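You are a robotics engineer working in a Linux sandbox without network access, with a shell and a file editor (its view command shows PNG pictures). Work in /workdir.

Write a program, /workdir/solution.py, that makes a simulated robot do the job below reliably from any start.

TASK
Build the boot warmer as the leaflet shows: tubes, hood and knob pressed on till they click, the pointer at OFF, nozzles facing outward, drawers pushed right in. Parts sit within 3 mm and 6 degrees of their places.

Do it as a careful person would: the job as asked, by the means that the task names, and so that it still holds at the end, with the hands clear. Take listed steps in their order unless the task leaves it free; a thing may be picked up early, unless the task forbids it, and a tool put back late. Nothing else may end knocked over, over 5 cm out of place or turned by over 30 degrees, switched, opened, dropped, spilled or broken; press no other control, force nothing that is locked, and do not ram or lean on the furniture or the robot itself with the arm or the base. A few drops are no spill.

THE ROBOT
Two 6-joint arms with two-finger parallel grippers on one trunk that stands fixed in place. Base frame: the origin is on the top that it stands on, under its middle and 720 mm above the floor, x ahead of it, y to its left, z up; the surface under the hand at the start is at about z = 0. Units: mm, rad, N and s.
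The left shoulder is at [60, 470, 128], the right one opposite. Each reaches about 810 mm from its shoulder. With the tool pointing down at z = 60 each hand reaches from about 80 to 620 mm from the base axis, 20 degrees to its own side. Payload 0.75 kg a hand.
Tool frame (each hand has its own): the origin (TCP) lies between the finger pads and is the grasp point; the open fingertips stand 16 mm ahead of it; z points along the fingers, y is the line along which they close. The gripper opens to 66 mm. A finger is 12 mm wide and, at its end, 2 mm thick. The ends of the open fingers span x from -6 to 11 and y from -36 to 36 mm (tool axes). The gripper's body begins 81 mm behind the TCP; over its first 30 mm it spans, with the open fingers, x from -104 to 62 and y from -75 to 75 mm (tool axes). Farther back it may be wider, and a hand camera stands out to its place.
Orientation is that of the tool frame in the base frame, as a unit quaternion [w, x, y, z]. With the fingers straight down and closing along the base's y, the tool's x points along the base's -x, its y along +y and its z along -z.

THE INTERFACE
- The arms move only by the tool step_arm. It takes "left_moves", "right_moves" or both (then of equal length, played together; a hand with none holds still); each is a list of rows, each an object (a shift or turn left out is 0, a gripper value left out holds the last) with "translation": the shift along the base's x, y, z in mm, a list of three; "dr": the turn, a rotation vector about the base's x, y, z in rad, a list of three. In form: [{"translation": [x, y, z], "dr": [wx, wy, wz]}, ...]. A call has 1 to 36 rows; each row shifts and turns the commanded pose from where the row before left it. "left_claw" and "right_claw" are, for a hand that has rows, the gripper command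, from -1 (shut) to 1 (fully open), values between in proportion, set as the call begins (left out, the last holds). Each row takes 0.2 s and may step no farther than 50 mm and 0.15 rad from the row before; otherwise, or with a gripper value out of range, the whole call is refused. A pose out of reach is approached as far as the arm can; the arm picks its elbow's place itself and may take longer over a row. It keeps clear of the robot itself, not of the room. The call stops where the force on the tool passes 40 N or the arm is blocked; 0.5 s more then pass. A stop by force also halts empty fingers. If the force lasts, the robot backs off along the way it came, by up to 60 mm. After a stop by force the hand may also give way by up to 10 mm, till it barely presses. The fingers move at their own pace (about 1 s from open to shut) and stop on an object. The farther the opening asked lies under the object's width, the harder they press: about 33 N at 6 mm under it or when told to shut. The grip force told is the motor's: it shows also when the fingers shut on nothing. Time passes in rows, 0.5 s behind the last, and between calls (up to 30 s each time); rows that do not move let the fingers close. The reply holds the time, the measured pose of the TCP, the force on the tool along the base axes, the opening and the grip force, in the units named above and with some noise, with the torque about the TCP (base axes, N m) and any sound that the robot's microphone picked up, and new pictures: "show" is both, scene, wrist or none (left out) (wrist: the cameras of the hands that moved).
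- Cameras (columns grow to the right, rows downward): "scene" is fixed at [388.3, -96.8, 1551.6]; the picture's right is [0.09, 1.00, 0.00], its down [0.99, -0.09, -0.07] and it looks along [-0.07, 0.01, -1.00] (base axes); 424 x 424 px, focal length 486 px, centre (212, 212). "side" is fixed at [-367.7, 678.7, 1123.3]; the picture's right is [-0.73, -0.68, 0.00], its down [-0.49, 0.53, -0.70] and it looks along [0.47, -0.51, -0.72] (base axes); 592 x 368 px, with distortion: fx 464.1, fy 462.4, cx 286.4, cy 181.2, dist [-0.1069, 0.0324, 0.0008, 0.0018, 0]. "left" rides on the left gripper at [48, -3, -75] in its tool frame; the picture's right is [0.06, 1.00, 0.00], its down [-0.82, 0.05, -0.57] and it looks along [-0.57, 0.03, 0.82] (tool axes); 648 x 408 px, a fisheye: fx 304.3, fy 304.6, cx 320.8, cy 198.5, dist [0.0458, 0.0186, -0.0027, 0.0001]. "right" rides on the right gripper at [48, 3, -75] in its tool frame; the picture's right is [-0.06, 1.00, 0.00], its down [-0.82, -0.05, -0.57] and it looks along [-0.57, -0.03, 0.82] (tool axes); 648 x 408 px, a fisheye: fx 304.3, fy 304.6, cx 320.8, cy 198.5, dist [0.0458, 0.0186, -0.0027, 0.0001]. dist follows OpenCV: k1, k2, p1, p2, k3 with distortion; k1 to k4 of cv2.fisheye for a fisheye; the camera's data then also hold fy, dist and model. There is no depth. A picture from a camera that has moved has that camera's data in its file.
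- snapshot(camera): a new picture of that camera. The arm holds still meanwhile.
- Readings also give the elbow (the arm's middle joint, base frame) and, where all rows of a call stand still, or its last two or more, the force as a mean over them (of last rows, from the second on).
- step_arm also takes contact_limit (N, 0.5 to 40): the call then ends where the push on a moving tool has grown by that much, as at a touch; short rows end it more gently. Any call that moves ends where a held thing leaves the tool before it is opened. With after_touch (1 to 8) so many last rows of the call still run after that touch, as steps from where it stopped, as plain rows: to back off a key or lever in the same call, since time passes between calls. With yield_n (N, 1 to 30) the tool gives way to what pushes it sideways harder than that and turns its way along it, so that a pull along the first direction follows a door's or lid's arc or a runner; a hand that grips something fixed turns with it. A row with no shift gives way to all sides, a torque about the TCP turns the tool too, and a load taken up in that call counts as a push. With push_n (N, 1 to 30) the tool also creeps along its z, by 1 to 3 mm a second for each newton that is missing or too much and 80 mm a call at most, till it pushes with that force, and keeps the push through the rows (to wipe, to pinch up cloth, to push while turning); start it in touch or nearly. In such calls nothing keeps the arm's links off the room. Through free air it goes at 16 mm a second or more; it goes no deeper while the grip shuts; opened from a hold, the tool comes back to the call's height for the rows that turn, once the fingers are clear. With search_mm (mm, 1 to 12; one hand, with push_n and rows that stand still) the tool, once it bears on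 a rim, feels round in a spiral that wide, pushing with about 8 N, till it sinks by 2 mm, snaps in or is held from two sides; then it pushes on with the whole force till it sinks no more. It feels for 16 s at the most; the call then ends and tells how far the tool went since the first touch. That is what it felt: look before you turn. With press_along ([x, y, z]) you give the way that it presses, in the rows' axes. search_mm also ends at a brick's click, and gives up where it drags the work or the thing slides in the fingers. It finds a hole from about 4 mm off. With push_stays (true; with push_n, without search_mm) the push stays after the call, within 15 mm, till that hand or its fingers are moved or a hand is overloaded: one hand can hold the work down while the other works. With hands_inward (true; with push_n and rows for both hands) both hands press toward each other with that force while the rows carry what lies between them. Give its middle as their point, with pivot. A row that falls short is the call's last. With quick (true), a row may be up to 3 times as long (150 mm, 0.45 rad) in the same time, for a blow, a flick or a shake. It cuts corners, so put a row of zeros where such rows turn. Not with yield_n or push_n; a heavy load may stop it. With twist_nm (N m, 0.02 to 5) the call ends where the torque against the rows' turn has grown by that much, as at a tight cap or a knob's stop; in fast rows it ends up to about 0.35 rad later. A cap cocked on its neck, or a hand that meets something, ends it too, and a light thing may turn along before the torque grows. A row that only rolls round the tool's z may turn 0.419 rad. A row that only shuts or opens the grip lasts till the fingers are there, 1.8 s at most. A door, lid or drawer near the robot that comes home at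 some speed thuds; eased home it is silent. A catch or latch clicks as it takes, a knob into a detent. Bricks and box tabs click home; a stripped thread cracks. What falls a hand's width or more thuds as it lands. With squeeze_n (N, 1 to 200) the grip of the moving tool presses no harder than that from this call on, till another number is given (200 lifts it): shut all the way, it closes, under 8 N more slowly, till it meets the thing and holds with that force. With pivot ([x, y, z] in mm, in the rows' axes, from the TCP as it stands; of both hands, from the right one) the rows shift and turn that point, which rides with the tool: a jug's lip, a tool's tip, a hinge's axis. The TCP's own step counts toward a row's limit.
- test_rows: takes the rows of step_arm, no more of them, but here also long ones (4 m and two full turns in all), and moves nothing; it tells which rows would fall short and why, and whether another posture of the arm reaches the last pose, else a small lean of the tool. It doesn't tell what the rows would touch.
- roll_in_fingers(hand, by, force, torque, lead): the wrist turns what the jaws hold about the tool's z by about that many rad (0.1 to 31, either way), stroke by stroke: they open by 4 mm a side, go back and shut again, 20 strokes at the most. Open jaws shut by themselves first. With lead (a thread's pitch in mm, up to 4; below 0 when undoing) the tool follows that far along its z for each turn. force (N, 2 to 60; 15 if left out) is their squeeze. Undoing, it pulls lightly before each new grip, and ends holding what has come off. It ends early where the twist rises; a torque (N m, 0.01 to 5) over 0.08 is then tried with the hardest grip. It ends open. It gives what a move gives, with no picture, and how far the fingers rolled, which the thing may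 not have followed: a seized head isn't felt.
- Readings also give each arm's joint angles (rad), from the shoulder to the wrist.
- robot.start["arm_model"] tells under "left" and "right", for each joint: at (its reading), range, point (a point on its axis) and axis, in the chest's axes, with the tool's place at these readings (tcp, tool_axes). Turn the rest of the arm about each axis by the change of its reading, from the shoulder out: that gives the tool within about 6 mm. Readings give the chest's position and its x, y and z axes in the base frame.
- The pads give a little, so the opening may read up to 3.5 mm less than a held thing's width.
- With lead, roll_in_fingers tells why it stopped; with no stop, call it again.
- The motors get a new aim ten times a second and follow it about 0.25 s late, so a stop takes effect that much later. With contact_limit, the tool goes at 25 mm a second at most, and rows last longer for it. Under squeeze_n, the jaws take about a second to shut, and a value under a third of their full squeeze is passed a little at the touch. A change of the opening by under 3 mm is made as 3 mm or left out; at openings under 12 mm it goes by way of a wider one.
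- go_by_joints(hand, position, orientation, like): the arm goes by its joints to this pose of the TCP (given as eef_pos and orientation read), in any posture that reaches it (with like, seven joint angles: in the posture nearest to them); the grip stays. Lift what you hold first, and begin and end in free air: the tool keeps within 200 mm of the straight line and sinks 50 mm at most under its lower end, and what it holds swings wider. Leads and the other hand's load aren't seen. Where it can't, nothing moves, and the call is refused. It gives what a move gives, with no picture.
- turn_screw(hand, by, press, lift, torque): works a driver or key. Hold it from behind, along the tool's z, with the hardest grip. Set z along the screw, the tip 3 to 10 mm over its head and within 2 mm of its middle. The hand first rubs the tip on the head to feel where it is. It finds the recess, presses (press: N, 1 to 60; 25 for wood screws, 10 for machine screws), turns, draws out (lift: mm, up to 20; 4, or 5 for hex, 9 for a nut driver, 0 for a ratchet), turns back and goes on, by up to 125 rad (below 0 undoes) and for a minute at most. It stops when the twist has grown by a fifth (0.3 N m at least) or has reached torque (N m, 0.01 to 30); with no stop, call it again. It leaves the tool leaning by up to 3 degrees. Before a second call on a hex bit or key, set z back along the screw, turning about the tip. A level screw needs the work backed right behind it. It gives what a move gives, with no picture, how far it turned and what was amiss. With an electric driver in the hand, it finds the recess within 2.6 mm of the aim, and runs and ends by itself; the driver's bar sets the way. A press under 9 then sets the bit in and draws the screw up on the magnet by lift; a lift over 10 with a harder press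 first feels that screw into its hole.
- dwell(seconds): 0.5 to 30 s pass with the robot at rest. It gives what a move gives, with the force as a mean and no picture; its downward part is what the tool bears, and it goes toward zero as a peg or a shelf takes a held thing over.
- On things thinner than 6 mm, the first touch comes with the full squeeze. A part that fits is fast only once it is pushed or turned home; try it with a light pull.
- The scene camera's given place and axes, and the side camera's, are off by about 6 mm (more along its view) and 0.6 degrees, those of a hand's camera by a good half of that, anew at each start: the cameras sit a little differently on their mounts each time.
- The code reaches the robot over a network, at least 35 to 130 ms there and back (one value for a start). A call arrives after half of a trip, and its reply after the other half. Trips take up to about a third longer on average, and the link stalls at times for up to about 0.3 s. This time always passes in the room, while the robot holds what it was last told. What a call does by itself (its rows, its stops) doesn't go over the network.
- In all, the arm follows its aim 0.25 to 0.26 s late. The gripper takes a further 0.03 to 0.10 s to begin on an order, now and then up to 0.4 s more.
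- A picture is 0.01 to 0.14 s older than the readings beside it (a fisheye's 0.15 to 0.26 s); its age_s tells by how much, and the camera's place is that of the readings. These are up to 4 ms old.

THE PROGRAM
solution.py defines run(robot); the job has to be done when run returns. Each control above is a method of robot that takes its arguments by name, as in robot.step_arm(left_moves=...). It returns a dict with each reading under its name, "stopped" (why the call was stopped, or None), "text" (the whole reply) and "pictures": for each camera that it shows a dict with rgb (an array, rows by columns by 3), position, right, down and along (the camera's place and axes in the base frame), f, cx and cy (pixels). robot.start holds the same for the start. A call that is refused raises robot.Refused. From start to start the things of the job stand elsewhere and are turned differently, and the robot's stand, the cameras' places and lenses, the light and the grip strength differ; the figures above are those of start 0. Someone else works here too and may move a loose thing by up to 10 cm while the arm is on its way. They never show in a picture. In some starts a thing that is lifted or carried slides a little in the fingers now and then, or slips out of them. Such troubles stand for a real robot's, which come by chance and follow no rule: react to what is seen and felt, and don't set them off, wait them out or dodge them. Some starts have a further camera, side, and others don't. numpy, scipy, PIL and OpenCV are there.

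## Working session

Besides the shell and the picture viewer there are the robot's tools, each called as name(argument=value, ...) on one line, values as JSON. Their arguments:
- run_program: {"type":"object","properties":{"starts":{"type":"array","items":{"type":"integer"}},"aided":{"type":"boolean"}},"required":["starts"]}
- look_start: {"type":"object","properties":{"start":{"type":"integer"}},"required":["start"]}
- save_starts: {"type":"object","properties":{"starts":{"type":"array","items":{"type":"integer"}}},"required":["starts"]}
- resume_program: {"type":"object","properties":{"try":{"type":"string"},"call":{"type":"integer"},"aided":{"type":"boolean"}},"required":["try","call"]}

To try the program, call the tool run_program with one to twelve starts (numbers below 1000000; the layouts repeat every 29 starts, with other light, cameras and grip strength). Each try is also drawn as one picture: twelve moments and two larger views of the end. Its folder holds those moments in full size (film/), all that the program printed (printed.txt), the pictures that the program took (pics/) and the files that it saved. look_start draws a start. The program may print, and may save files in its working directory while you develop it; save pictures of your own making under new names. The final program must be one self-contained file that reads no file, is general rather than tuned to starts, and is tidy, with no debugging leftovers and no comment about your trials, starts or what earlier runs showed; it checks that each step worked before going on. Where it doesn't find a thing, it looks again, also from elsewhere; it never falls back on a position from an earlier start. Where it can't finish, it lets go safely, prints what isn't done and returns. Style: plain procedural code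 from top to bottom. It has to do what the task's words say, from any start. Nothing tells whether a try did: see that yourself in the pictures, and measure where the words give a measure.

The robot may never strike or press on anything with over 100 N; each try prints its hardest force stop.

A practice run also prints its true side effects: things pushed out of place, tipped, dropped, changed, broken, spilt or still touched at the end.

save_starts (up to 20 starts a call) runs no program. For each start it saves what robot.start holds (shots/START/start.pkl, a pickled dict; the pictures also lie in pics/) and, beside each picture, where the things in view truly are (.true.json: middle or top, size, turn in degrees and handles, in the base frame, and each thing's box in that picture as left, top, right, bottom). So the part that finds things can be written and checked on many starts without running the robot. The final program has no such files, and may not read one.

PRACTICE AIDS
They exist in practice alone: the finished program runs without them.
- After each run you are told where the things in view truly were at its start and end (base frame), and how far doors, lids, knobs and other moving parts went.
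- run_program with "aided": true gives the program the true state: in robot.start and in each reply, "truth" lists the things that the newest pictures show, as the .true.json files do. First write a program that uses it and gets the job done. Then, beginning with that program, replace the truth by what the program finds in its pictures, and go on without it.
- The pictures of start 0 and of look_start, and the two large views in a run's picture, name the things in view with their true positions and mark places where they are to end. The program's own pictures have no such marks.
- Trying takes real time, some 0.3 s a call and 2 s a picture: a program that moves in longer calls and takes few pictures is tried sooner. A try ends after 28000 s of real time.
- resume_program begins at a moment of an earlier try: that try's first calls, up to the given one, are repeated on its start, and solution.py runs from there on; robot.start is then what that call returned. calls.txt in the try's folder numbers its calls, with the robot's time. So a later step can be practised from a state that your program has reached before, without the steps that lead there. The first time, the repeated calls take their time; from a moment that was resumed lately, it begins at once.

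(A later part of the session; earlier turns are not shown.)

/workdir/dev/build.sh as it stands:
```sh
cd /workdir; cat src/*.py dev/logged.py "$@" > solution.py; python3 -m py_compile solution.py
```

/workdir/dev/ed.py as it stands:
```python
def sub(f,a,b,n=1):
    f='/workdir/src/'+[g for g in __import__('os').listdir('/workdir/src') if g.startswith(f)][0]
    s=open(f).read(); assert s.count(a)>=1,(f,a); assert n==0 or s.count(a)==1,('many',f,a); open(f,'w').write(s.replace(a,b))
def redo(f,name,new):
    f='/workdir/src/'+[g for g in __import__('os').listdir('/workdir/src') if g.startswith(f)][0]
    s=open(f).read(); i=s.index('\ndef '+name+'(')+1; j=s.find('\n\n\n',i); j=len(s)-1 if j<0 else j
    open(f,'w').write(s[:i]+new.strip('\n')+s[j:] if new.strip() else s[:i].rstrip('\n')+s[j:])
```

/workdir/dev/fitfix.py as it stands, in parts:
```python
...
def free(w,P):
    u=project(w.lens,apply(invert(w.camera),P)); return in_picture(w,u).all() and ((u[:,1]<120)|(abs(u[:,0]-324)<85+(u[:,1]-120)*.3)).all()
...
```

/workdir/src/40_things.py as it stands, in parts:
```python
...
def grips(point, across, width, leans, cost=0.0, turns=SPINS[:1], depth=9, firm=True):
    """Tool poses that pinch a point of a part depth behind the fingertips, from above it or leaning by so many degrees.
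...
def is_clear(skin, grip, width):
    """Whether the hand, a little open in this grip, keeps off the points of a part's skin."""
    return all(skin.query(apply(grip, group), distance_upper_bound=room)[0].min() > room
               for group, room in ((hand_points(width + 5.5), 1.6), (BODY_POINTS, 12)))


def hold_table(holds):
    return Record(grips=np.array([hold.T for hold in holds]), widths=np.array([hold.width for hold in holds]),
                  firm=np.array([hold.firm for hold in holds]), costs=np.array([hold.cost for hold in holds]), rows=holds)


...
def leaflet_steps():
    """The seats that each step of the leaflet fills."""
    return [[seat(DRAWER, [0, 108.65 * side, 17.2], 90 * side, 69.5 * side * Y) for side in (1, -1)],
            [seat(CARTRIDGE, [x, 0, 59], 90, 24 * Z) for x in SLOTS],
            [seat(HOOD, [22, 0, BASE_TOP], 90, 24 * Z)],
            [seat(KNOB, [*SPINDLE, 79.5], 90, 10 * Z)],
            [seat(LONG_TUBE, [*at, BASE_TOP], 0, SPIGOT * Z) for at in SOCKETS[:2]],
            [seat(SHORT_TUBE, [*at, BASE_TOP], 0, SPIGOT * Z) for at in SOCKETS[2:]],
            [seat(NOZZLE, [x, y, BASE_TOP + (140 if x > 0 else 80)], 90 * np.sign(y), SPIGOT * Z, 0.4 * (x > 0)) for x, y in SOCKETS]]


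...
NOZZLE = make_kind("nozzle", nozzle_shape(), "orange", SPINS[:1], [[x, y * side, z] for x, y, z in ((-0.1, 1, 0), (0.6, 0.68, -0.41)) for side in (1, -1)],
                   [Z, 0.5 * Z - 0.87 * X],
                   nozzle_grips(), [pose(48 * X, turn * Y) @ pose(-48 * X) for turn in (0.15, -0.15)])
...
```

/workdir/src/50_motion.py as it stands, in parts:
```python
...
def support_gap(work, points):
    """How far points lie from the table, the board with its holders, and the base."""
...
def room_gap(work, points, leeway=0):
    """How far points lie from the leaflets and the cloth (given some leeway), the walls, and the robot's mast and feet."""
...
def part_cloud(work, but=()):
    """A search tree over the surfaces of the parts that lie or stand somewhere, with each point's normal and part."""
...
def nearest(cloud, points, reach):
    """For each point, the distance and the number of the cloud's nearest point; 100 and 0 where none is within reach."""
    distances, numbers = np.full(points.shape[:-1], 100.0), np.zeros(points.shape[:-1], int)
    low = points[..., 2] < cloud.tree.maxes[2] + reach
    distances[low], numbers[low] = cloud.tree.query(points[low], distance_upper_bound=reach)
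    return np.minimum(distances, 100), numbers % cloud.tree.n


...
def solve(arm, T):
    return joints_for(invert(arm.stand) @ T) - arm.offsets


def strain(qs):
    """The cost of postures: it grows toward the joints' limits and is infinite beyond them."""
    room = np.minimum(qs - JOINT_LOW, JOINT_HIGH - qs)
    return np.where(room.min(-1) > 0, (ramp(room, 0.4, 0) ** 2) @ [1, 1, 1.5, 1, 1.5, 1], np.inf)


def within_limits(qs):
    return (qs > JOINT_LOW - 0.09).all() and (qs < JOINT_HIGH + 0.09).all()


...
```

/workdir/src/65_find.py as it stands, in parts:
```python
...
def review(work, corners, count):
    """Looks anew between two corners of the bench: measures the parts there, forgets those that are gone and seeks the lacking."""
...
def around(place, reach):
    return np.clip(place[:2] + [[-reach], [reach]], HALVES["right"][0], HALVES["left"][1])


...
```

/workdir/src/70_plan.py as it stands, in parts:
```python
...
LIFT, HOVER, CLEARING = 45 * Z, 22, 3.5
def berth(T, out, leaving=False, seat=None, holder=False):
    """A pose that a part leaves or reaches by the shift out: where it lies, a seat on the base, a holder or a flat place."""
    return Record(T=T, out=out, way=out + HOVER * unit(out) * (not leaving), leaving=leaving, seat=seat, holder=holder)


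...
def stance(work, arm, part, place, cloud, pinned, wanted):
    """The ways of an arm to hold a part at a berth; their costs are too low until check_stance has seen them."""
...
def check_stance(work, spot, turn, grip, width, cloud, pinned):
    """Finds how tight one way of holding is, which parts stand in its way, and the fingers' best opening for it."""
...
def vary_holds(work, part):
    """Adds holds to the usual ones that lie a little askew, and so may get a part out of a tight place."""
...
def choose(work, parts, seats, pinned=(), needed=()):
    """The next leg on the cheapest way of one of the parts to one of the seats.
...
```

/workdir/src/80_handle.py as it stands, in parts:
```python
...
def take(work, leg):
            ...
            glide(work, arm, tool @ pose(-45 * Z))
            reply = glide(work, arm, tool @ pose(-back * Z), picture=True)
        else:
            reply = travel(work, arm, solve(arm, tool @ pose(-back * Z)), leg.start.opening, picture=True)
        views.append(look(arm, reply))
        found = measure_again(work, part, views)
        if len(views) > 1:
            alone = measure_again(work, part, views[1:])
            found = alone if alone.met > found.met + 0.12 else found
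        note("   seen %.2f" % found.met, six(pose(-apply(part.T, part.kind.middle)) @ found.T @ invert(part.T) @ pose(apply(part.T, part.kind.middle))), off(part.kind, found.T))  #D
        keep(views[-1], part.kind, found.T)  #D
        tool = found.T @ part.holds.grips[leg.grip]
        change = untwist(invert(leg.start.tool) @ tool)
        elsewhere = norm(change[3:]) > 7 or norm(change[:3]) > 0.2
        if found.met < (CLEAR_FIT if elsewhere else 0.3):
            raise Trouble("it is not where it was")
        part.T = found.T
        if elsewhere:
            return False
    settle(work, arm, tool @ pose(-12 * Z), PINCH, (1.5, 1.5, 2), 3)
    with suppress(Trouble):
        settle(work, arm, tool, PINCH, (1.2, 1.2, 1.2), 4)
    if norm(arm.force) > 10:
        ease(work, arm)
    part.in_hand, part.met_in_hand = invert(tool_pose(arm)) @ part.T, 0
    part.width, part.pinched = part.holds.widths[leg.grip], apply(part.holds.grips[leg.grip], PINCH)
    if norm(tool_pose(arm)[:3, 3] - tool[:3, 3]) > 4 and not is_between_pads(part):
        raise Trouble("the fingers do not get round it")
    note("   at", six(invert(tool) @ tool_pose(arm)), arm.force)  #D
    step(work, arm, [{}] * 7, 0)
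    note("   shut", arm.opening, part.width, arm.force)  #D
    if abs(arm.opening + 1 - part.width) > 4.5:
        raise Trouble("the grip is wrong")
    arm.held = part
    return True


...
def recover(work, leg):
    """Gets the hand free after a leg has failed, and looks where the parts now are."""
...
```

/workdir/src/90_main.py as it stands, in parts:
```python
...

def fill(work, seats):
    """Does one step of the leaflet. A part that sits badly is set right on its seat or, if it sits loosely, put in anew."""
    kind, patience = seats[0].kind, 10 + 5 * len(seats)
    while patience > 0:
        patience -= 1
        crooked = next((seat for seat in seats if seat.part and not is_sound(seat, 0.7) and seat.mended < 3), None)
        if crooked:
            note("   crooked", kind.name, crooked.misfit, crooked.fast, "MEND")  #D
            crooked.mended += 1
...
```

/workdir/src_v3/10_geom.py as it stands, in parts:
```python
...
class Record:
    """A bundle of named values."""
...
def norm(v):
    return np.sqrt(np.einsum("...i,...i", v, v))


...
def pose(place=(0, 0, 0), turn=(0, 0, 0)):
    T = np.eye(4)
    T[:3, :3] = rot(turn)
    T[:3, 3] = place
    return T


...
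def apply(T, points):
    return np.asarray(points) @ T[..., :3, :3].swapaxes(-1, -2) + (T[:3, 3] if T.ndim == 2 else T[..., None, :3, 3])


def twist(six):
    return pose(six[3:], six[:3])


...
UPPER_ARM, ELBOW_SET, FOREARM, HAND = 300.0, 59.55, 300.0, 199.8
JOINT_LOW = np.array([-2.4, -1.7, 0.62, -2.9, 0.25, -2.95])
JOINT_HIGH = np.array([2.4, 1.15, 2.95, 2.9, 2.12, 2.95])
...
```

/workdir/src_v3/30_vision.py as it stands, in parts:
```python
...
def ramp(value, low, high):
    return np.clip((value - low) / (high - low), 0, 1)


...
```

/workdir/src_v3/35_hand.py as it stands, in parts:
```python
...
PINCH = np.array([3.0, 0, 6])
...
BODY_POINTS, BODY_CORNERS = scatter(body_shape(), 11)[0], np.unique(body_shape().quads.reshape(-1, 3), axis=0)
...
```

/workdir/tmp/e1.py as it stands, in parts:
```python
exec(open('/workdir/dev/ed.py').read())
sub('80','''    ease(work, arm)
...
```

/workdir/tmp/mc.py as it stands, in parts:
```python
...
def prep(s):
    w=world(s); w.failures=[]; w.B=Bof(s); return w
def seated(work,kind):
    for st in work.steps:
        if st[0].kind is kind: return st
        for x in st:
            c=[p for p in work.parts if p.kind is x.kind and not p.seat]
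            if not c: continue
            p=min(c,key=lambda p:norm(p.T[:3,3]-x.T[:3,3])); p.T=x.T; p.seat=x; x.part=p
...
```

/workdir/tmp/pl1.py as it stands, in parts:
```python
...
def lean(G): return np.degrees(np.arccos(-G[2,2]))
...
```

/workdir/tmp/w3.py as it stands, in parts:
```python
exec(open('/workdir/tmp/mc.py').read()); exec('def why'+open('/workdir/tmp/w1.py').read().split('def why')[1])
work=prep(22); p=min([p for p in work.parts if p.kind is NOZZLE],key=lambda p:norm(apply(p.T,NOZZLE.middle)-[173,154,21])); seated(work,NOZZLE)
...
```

```bash
cd /workdir && export OMP_NUM_THREADS=1 OPENBLAS_NUM_THREADS=1 && cat > tmp/e.py <<'E'
exec(open('/workdir/dev/ed.py').read())
redo('50','strain','''
def strain(qs):
    """The cost of postures: it grows toward the joints' limits, most of all as the arm stretches, and is infinite beyond them."""
    room = np.minimum(qs - JOINT_LOW, JOINT_HIGH - qs)
    cost = (ramp(room, 0.4, 0) ** 2) @ [1, 1, 1.5, 1, 1.5, 1] + 4 * ramp(qs[..., 2] - JOINT_LOW[2], 0.15, 0)
    return np.where(room.min(-1) > 0, cost, np.inf)
''')
sub('50','(qs > JOINT_LOW - 0.09).all()','(qs > JOINT_LOW - [0.09, 0.09, 0.04, 0.09, 0.09, 0.09]).all()')
sub('10','JOINT_LOW = np.array([-2.4, -1.7, 0.62,','JOINT_LOW = np.array([-2.4, -1.7, 0.66,')
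sub('80','found = alone if alone.met > found.met + 0.12 else found','found = alone if alone.met > found.met + 0.12 or alone.met < 0.15 else found')
sub('40','BASE_TOP + (140 if x > 0 else 80)','BASE_TOP + (140.7 if x > 0 else 80.7)')
sub('90','''            with suppress(Trouble):
                if leg:
                    recover(work, leg)
                elif parts and not crooked:
                    patience -= 3
                    review(work, around(parts[0].T[:3, 3], 150), 7)
                    for part in parts:
                        vary_holds(work, part)
            if any(arm.held for arm in work.arms.values()):
                break
''','''            if leg and not pull_through(work, leg):
                break
            if parts and not (leg or crooked):
                patience -= 3
                with suppress(Trouble):
                    review(work, around(parts[0].T[:3, 3], 150), 7)
                for part in parts:
                    vary_holds(work, part)
''')
sub('90','''def fill(work, seats):''','''def pull_through(work, leg):
    """Recovers from a failed leg; returns whether the hand has got free."""
    for _ in range(3):
        with suppress(Trouble):
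            recover(work, leg)
        if not leg.arm.held:
            return True
    return False


def fill(work, seats):''')
E
python3 tmp/e.py && sh dev/build.sh && cat src/60_calibrate.py
```

```text
# ---------------------------------------------------------------- looking

def park(work, arm):
    rest = rest_posture(arm, np.clip(arm.q[5], -1.5, 1.5))
    if np.abs(arm.q - rest)[:3].max() > 0.15:
        travel(work, arm, rest)


def pose_view(arm, view):
    """Works out from the joints' readings where the camera and the fingers were when the picture was taken."""
    view.tool = tool_pose(arm, view.q)
    view.camera = view.tool @ arm.mount
    view.covers = finger_covers(view.tool, view.opening)
    return view


def look(arm, reply):
    view = make_view(reply["pictures"][arm.hand], None)
    view.q, view.opening = arm.q, arm.opening
    return pose_view(arm, view)


def viewpoints(work, arm, spots, count, distances):
    """Postures from which the hand's camera sees the spots from many sides, in the order in which to visit them."""
    dice, n = work.dice, 2500
    tilts = about(2, dice.uniform(-np.pi, np.pi, n)) @ about(1, np.pi - dice.uniform(0, 0.95, n))
    cameras = tilts @ about(2, dice.uniform(-np.pi, np.pi, n)) @ about(0, -0.2)
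    cameras[:, :3, 3] = spots[dice.integers(len(spots), size=n)] - tilts[:, :3, 2] * dice.uniform(*distances, (n, 1))
    tools = cameras @ invert(arm.mount)
    qs = solve(arm, tools)
    qs = qs[(strain(qs) < 0.4) & (tools[:, 2, 2] < -0.45) & (tools[:, 2, 3] > max(work.unseen_height, 80) + 30)][:250]
    fixed, loose, _ = gaps(work, arm, qs, arm.opening, part_cloud(work))
    qs = qs[np.minimum(fixed, loose.min(1)) > 25]
    cameras = tool_pose(arm, qs) @ arm.mount
    lines = spots - cameras[:, None, :3, 3]
    column, row = np.moveaxis(project(arm.lens, lines @ cameras[:, :3, :3]) - [arm.lens["cx"], arm.lens["cy"]], -1, 0)
    seen = (np.abs(column) < 270) & (row > -170) & (row < np.where(np.abs(column) < 70, 100, 20))
    worth = seen * ramp(norm(lines), 1.5 * distances[1], 0.8 * distances[1])
    lines, chosen, fresh = unit(lines), [], np.ones(len(qs))
    for _ in range(min(count, len(qs))):
        best = (worth.sum(1) * (0.4 + fresh) * (fresh > 0)).argmax()
        worth *= 1 - seen[best] * (0.45 + 0.5 * ramp(norm(lines - lines[best]), 0.7, 0.15))
        fresh = np.minimum(fresh, norm(qs - qs[best]) / 2)
        chosen.append(qs[best])
    ordered = [arm.q]
    while chosen:
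        ordered.append(chosen.pop(norm(np.array(chosen) - ordered[-1]).argmin()))
    return ordered[1:]


def tour(work, arm, spots, count, distances=(250, 380)):
    """Takes pictures of the spots from up to count places, and yields them one by one."""
    park(work, work.arms[OTHER[arm.hand]])
    for q in viewpoints(work, arm, spots, count, distances):
        try:
            yield look(arm, travel(work, arm, q, picture=True))
        except NoWay:
            continue


# ---------------------------------------------------------------- finding the board and calibrating the arms

def landmarks(with_board):
    """Pairs of points on the base and maybe the board; the first of each pair looks bluer and brighter than the second."""
    def rim(half_x, half_y, z, n):
        corners = rectangle(half_x, half_y, z)
        return np.concatenate([np.linspace(a, b, n + 2)[1:-1] for a, b in zip(corners, np.roll(corners, 1, 0))])

    pairs = [[circle(radius, BASE_TOP, at, 8) for radius in (16.7, other)] for at in SOCKETS for other in (9, 24)]
    pairs += [[rim(80 + side, 130 + side, BASE_TOP, 6) for side in (width, -width)] for width in (4, 11)]
    pairs += [[rim(145 + side, 420 + side, BOARD_TOP, 8) for side in (width, -width)] for width in (5, 14) if with_board]
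    return np.concatenate(pairs, 1)


def match_landmarks(view, pivot, turns, shifts, with_board=True):
    """Tries the board turned about pivot and shifted along its axes; gives the pose that matches best, and how well."""
    image = np.log(cv2.GaussianBlur(view.colour[..., 2], (0, 0), 1.2) + 0.05)
    points, best = apply(invert(pivot), landmarks(with_board).reshape(-1, 3)).astype(np.float32), np.eye(4)
    for scale in (1, 0.35, 0.15):
        axes = [np.arange(-reach, reach + 1e-6, step) * scale for reach, step in (*turns, *shifts)]
        tries = grid(*[axis if scale == 1 else axis[np.sort(np.argsort(np.abs(axis))[:7])] for axis in axes])
        moves = about(0, tries[:, 0]) @ about(1, tries[:, 1]) @ about(2, tries[:, 2])
        moves[:, :3, 3] = tries[:, 3:]
        moves, scores = best @ moves, []
        for some in np.array_split((invert(view.camera) @ pivot @ moves).astype(np.float32), len(moves) // 500 + 1):
            bright, dim = np.split(sample(image, project(view.lens, apply(some, points))), 2, 1)
            scores.append(np.clip(bright - dim, -0.15, 0.4).mean(1))
        best = moves[np.concatenate(scores).argmax()]
    return pivot @ best @ invert(pivot), np.concatenate(scores).max()


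def find_board(robot):
    """The board's pose in the robot's frame, roughly, from the fixed cameras."""
    for camera in ("scene", "side" if "side" in robot.start["pictures"] else "scene", "scene"):
        picture = robot.snapshot(camera=camera)["pictures"][camera]
        view = make_view(picture, invert(pose(350 * X)) @ given_camera(picture))
        T, match = match_landmarks(view, np.eye(4), [(0, 1), (0, 1), (0.45, 0.03)], [(200, 8), (240, 8), (0, 1)])
        if match > 0.14:
            return pose(350 * X) @ T
    raise Trouble("the work board is not to be seen")


def sight_fixture(view, roughly):
    """Measures from the board and the base where the camera was; roughly tells that it is known only to some degrees."""
    T = np.eye(4)
    if roughly:
        T = match_landmarks(view, view.camera, [(0.21, 0.015), (0.21, 0.015), (0.16, 0.04)], [(0, 1), (0, 1), (30, 15)])[0]
    found = fit(FIXTURE, T, [view], [0.03] * 3 + [20] * 3, (8, 6, 4, 2.5, 1.5), pivot=view.camera, spacing=5)
    doubt = 9 * invert(found.firmness + 1e-6 * np.eye(6)) + np.diag(np.square([0.002] * 3 + [0.5] * 3))
    return Record(q=view.q, camera=invert(found.T) @ view.camera, met=found.met, weight=np.linalg.cholesky(invert(doubt)).T)


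def adjust(arm, sightings):
    """Finds the joints' offsets, the camera's seat and the arm's stand that explain the sightings best."""
    spread = np.r_[[0.02] * 3, [0.06] * 3, [0.007] * 3, [3] * 3, 0.01, 0.01, 0.025, 25, 25, 10]
    qs = np.array([sighting.q for sighting in sightings])

    def misses(x):
        x = x * spread
        arm.offsets, arm.mount, arm.stand = x[:6], arm.given_mount @ twist(x[6:12]), arm.given_stand @ twist(x[12:])
        cameras = invert(tool_pose(arm, qs) @ arm.mount)
        return np.array([s.weight @ untwist(camera @ s.camera) for s, camera in zip(sightings, cameras)])

    x, trust = np.zeros(18), np.ones(len(sightings))
    for scale in (100, 30, 10, 5, 4, 3, 3):
        miss = misses(x)
        slopes = np.array([((misses(x + 0.01 * d) - miss) * trust[:, None]).ravel() for d in np.eye(18)]) * 100
        x -= np.linalg.solve(slopes @ slopes.T + np.eye(18), slopes @ (miss * trust[:, None]).ravel() + x)
        trust = 1 / np.sqrt(1 + (norm(misses(x)) / scale) ** 2)
    return norm(misses(x))


def bench_spots(work, low, high):
    """Points of a grid on the free part of the bench."""
    spots = grid(np.arange(low[0], high[0], 30), np.arange(low[1], high[1], 30), [20.0])
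    return spots[(room_gap(work, spots) > 0) & (np.abs(spots[:, 1]) < BENCH_END) & (support_gap(work, spots) > -10)]


def calibrate(work, arm):
    """Looks at the base and then all over the arm's half of the bench; returns the pictures."""
    sightings, views = [], []
    for attempt in range(3):
        for view in tour(work, arm, grid([-60, 0, 60], [-110, 0, 110], [BASE_TOP]), 6, (230, 330)):
            sighting = max(sight_fixture(view, True), sight_fixture(view, False), key=lambda sighting: sighting.met)
            views.append(view)
            if sighting.met > 0.4:
                sightings.append(sighting)
                misses = adjust(arm, sightings)
        if len(sightings) >= 4 and (misses < 6).sum() >= 4:
            break
    else:
        raise Trouble(f"the {arm.hand} arm could not be calibrated")
    for view in tour(work, arm, bench_spots(work, *HALVES[arm.hand]), 10):
        sighting = sight_fixture(view, False)
        views.append(view)
        if sighting.met > 0.4:
            sightings.append(sighting)
            adjust(arm, sightings)
    return [pose_view(arm, view) for view in views]


def set_up(work):
    """Parks the arms and finds where they stand, seen from the board."""
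    robot = work.robot
    for hand in SIDE:
        picture = robot.start["pictures"][hand]
        mount = invert(read_tool(robot.start, hand)) @ given_camera(picture)
        work.arms[hand] = Record(hand=hand, offsets=np.zeros(6), mount=mount, given_mount=mount, stand=shoulder_of(hand),
                                 lead=np.zeros(6), held=None, lens=make_view(picture, None).lens)
    take_readings(work, robot.start)
    for arm in work.arms.values():
        rest = rest_posture(arm, 0)
        steer(work, arm, [np.r_[arm.q[0], rest[1:]], rest], opening=66)
    to_board = invert(find_board(robot))
    work.mast = to_board[:3, 3]
    for arm in work.arms.values():
        arm.stand = arm.given_stand = to_board @ shoulder_of(arm.hand)
```

```bash
cd /workdir && export OMP_NUM_THREADS=1 OPENBLAS_NUM_THREADS=1 && (MODE=lay timeout 550 python3 tmp/mc.py $(seq 0 2 28) > tmp/l0.txt 2>&1 & MODE=lay timeout 550 python3 tmp/mc.py $(seq 1 2 28) > tmp/l1.txt 2>&1; wait); cat tmp/l0.txt tmp/l1.txt | sort -n | sed -E 's/ [DCHKLSN][lr]:[0-2]\.[0-9]\/[0-9]*//g' | cut -c1-200
```

```text
0 16s Cr>f:5.5/90 Nl>h:2.5/7 Nl>h:5.2/60
1 24s Nr>f:7.3/90 Nr>h:7.7/90
2 19s Cl>f:3.0/0 Nl>h:2.5/7 Nl>f:12.0/133 Nr:3.2/93!R1
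3 16s Dr>f:6.8/0 Nr>h:3.0/47 Nr:5.2/75
4 28s Cl>f:8.4/120 Nr>h:4.2/60 Nr>f:10.3/105 Nl:3.2/81
5 23s Dr>f:6.6/0 Nr>f:7.7/75 Cr:3.3/15 Nr>h:4.2/75
6 18s Nr>h:4.2/60 Nr:3.2/75 Nl>h:7.8/90 Nl>f:13.3/95 Nr:3.0/90
7 21s Cr>f:2.8/0 Lr>h:3.3/55 Nl:3.5/60 Nr>f:10.2/90 Nr:3.0/79
8 8s Nl:6.8/90
9 17s Nl>f:10.9/105 Nl:3.0/90
10 12s Cl>f:2.8/0 Hl:3.8/45 Nl>h:7.8/90
11 22s Cl>f:3.0/15 Hl>f:2.3/30 Nl:6.4/95
12 19s Nl>h:5.1/57 Kr>f:3.3/38 Nr>h:2.4/21 Nl:3.2/60 Nl>h:9.0/90
13 38s Dr>f:2.4/15 Cr>f:2.8/0 Nl:3.5/75 Nr>f:10.7/105 Nr>f:13.1/105 Nr:3.1/90
14 21s Nr>f:7.2/90 Nr>h:4.2/60 Nl>f:9.4/105 Nl:3.1/90
15 24s Dr>f:8.3/0 Nr>f:7.1/90(9s) Nl:3.1/60 Nr>h:8.4/86
16 10s Nl>f:13.9/134
17 24s Nr>f:7.1/75 Sl>h:3.0/55 Nl>h:4.6/45
18 24s Cl>f:3.7/45 Hl>f:2.3/30 Nr:4.4/75 Nr>h:9.1/80
19 14s Hl:5.6/38 Nr>f:9.8/105 Nr:3.0/79
20 17s Cr>f:2.8/0 Nr>h:5.6/67 Nl:3.7/67 Nr:6.7/95
21 22s Dr>f:2.8/0 Dl>f:8.5/0 Nr>f:7.1/90 Kr>f:3.4/38
22 29s Cl>f:3.1/0 Ll:3.9/90 Nl>h:2.5/7 Nr:3.5/75 vary vary vary Nl>f:14.8/105 Nl:3.1/79
23 13s Lr:4.4/78 Nl>h:9.0/80
24 21s Kr>f:3.2/38 Nr:3.0/81 Nr:4.4/75 vary vary Nl>f:16.0/100
25 15s Dr>f:3.3/0 Nl:3.1/75 Nr>f:10.0/105 Nl:3.4/81
26 15s Sl:3.4/75 Nl>h:4.8/67
```

```bash
cd /workdir && export OMP_NUM_THREADS=1 OPENBLAS_NUM_THREADS=1 && cat > tmp/q4.py <<'E'
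os=__import__('os'); exec(open('/workdir/tmp/mc.py').read())
for s in map(int,sys.argv[1:]):
    work=prep(s); seats=seated(work,NOZZLE)
    for p in [p for p in work.parts if p.kind is NOZZLE]:
        cloud=part_cloud(work,[p]); out=[]
        for arm in work.arms.values():
            sp=stance(work,arm,p,berth(p.T,LIFT,leaving=True),cloud,(),True); ok=np.argwhere(sp.cost<np.inf)
            for t,g in ok: check_stance(work,sp,t,g,p.holds.widths[g],cloud,())
            good=[(round(sp.cost[t,g]+p.holds.costs[g],1),int(g),int(lean(p.holds.grips[g])),round(sp.qs[:,t,g,2].min(),2)) for t,g in ok if sp.cost[t,g]<np.inf]
            out.append((arm.hand,len(ok),len(good),sorted(good)[:5]))
        print(s,apply(p.T,p.kind.middle).round(),p.T[:3,2].round(1),p.T[:3,0].round(1),str(out).replace('np.float64',''))
E
python3 tmp/q4.py 22 24 16 2 13
```

```text
22 [ 94. 295.  50.] [0. 0. 1.] [ 1. -0. -0.] [('left', 230, 216, [((0.0), 4, 15, (1.3)), ((0.3), 2, 0, (1.6)), ((0.3), 225, 5, (1.71)), ((0.4), 227, 20, (1.92)), ((0.4), 278, 7, (1.39))]), ('right', 0, 0, [])]
22 [173. 154.  22.] [-0.1 -0.9 -0.4] [ 0.7 -0.4  0.6] [('left', 8, 0, []), ('right', 0, 0, [])]
22 [  94. -215.   49.] [0. 0. 1.] [ 1. -0. -0.] [('left', 0, 0, []), ('right', 160, 139, [((0.0), 4, 15, (1.21)), ((0.3), 2, 0, (1.52)), ((0.3), 225, 5, (1.62)), ((0.4), 227, 20, (1.84)), ((0.4), 229, 35, (2.02))])]
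22 [ 135. -246.   21.] [0.8 0.6 0.1] [ 0.6 -0.7 -0.4] [('left', 0, 0, []), ('right', 46, 20, [((5.9), 921, 96, (1.56)), ((6.0), 163, 75, (1.24)), ((6.1), 166, 90, (1.56)), ((6.1), 616, 90, (1.45)), ((6.2), 615, 90, (1.48))])]
24 [ 97. 161.  27.] [-0.7 -0.7 -0.2] [ 0.6 -0.8  0.2] [('left', 32, 0, []), ('right', 0, 0, [])]
24 [ 94. 295.  49.] [-0. -0.  1.] [1. 0. 0.] [('left', 227, 216, [((0.0), 4, 15, (1.34)), ((0.3), 2, 0, (1.63)), ((0.3), 225, 5, (1.73)), ((0.4), 227, 20, (1.94)), ((0.4), 278, 7, (1.42))]), ('right', 0, 0, [])]
24 [ 100. -162.   24.] [0.5 0.8 0. ] [ 0.8 -0.5 -0.1] [('left', 0, 0, []), ('right', 49, 20, [((1.8), 174, 104, (1.69)), ((1.9), 173, 104, (1.72)), ((2.5), 617, 104, (1.72)), ((2.5), 618, 104, (1.69)), ((2.6), 622, 90, (1.24))])]
24 [ 139. -330.   21.] [ 1.  -0.2 -0. ] [ 0.2  1.  -0.2] [('left', 0, 0, []), ('right', 52, 16, [((2.3), 48, 75, (1.21)), ((2.4), 488, 75, (1.19)), ((2.7), 50, 90, (1.53)), ((2.8), 490, 90, (1.52)), ((3.2), 52, 104, (1.81))])]
16 [ 94. 295.  49.] [ 0. -0.  1.] [ 1. -0. -0.] [('left', 230, 218, [((0.0), 4, 15, (1.3)), ((0.3), 2, 0, (1.6)), ((0.3), 225, 5, (1.7)), ((0.4), 227, 20, (1.92)), ((0.4), 278, 7, (1.39))]), ('right', 0, 0, [])]
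16 [158. 172.  22.] [ 0.4 -0.8 -0.4] [-0.5 -0.6  0.6] [('left', 19, 2, [((7.0), 939, 133, (1.3)), ((8.2), 940, 133, (1.29))]), ('right', 0, 0, [])]
16 [ 141. -204.   21.] [ 1.  -0.1  0. ] [-0.1 -1.  -0.3] [('left', 0, 0, []), ('right', 31, 20, [((1.1), 163, 75, (0.98)), ((1.3), 165, 90, (1.35)), ((1.7), 167, 104, (1.6)), ((1.9), 606, 75, (0.96)), ((2.1), 608, 90, (1.35))])]
16 [ 140. -334.   21.] [ 0.4 -0.9  0.1] [ 0.8  0.3 -0.4] [('left', 0, 0, []), ('right', 73, 55, [((0.8), 63, 60, (1.62)), ((0.8), 64, 60, (1.61)), ((1.0), 65, 75, (1.69)), ((1.0), 66, 75, (1.68)), ((1.1), 57, 75, (1.36))])]
2 [ 93. 291.  49.] [ 0. -0.  1.] [ 1.  -0.3 -0. ] [('left', 236, 217, [((0.0), 4, 15, (1.27)), ((0.3), 2, 0, (1.6)), ((0.3), 225, 5, (1.72)), ((0.4), 227, 20, (1.95)), ((0.4), 278, 7, (1.37))]), ('right', 0, 0, [])]
2 [164. 136.  22.] [ 0.6 -0.7 -0.4] [-0.3 -0.7  0.6] [('left', 3, 2, [((4.7), 796, 133, (1.18)), ((6.8), 941, 144, (1.34))]), ('right', 0, 0, [])]
2 [  94. -295.   49.] [0. 0. 1.] [ 1. -0. -0.] [('left', 0, 0, []), ('right', 249, 232, [((0.0), 4, 15, (1.41)), ((0.3), 2, 0, (1.7)), ((0.3), 225, 5, (1.8)), ((0.4), 227, 20, (2.02)), ((0.4), 278, 7, (1.49))])]
2 [ 137. -220.   22.] [ 0.8 -0.4  0.4] [ 0.3 -0.4 -0.9] [('left', 0, 0, []), ('right', 90, 70, [((0.7), 123, 60, (1.35)), ((0.8), 233, 65, (1.03)), ((0.9), 122, 60, (1.36)), ((1.0), 113, 75, (1.19)), ((1.0), 120, 45, (1.14))])]
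13 [ 94. 215.  49.] [0. 0. 1.] [ 1. -0. -0.] [('left', 159, 140, [((0.0), 4, 15, (1.05)), ((0.3), 2, 0, (1.39)), ((0.3), 225, 5, (1.5)), ((0.4), 227, 20, (1.72)), ((0.4), 229, 35, (1.9))]), ('right', 0, 0, [])]
13 [101. 315.  23.] [-0.5  0.9  0. ] [-0.9 -0.5 -0.1] [('left', 90, 23, [((2.6), 56, 75, (1.68)), ((2.6), 57, 75, (1.7)), ((2.7), 504, 60, (1.72)), ((2.7), 505, 60, (1.74)), ((2.7), 506, 75, (1.46))]), ('right', 0, 0, [])]
13 [ 156. -287.   20.] [ 0.6  0.7 -0.3] [-0.7  0.7  0.3] [('left', 0, 0, []), ('right', 39, 2, [((4.1), 481, 104, (1.49)), ((4.2), 480, 104, (1.52))])]
13 [159. -98.  18.] [ 0.6  0.8 -0.2] [-0.8  0.6  0.1] [('left', 0, 0, []), ('right', 2, 1, [((5.8), 486, 104, (1.08))])]
```

```bash
cd /workdir && export OMP_NUM_THREADS=1 OPENBLAS_NUM_THREADS=1 && cat > tmp/q5.py <<'E'
os=__import__('os'); exec(open('/workdir/tmp/mc.py').read())
if os.environ.get('NEW'): exec(open(os.environ['NEW']).read())
for s,at in ((22,[173,154]),(24,[97,161])):
  res=[]
  for seed in range(6):
    work=prep(s); seats=seated(work,NOZZLE); work.dice=np.random.default_rng(seed)
    N=[p for p in work.parts if p.kind is NOZZLE]; p=min(N,key=lambda p:norm(apply(p.T,p.kind.middle)[:2]-at))
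    for o,x in zip([o for o in N if o is not p],[seats[i] for i in (2,3,1)]): o.T=x.T; o.seat=x; x.part=o
    t0=time.time(); vary_holds(work,p); t1=time.time()
    try: leg=choose(work,[p],[seats[0]]); res.append('%.1f'%leg.cost)
    except NoWay: res.append('--')
    res[-1]+='(%d %.0f+%.0fs)'%(len(p.holds.grips),t1-t0,time.time()-t1)
  print(s,*res,flush=True)
E
cat > tmp/v2.py <<'E'
def vary_holds(work, part):
    """Adds holds to the usual ones that lie a little askew, and so may get a part out of a tight place."""
    usual = part.kind.holds
    tools = part.T @ part.kind.alike[:, None] @ usual.grips
    corners = apply(tools, BODY_CORNERS)
    room = np.minimum.reduce([support_gap(work, corners), room_gap(work, corners), nearest(part_cloud(work, [part]), corners, 20)[0]]).min(-1)
    reached = np.any([strain(solve(arm, tools)) < np.inf for arm in work.arms.values()], 0)
    promise = (ramp(room, -25, 8) ** 2 * (0.1 + reached) * (tools[..., 2, 2] < 0.2)).max(0) + 1e-6
    askew = [Record(T=hold.T @ pose(PINCH) @ twist(work.dice.uniform(-1, 1, 6) * [0.09, 0.14, 0.12, 2, 0, 2]) @ pose(-PINCH),
                    width=hold.width, firm=False, cost=hold.cost + 1)
             for hold in work.dice.choice(usual.rows, 1000 // len(part.kind.alike), p=promise / promise.sum())]
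    part.holds = hold_table(usual.rows + [hold for hold in askew if is_clear(part.kind.skin, hold.T, hold.width)])
E
sed -i 's/-1.7, 0.66,/-1.7, 0.62,/' src/10_geom.py; sed -i 's/JOINT_LOW\[2\], 0.15, 0)/JOINT_LOW[2], 0.18, 0)/; s/\[0.09, 0.09, 0.04, 0.09/[0.09, 0.09, 0.02, 0.09/' src/50_motion.py
python3 tmp/q5.py > tmp/l0.txt & NEW=tmp/v2.py python3 tmp/q5.py > tmp/l1.txt; wait; cat tmp/l0.txt tmp/l1.txt
```

```text
22 12.5(2202 1+4s) 12.3(2217 1+3s) --(2211 0+2s) 12.2(2182 1+4s) 12.5(2222 1+4s) --(2210 1+2s)
24 12.8(2243 1+5s) 13.3(2233 1+5s) 12.8(2215 0+4s) 15.9(2224 0+3s) 11.8(2231 0+3s) 11.3(2223 0+3s)
22 10.1(1876 1+5s) 12.3(1869 0+7s) 11.8(1859 0+7s) 11.9(1864 0+7s) 12.3(1865 0+8s) 11.8(1874 0+7s)
24 11.4(1827 0+9s) 11.7(1826 0+8s) 11.9(1833 0+5s) 11.4(1823 0+8s) 11.6(1805 0+8s) 11.3(1813 0+6s)
```

```bash
cd /workdir && export OMP_NUM_THREADS=1 OPENBLAS_NUM_THREADS=1 && python3 - <<'E'
exec(open('/workdir/dev/ed.py').read())
redo('70','vary_holds',open('/workdir/tmp/v2.py').read())
E
sh dev/build.sh; rm -rf src_v4; cp -r src src_v4; (MODE=mc nohup python3 tmp/mc.py 0 400 > tmp/mc_a.txt 2>&1 &) ; sleep 1; echo started
```

```text
started
```

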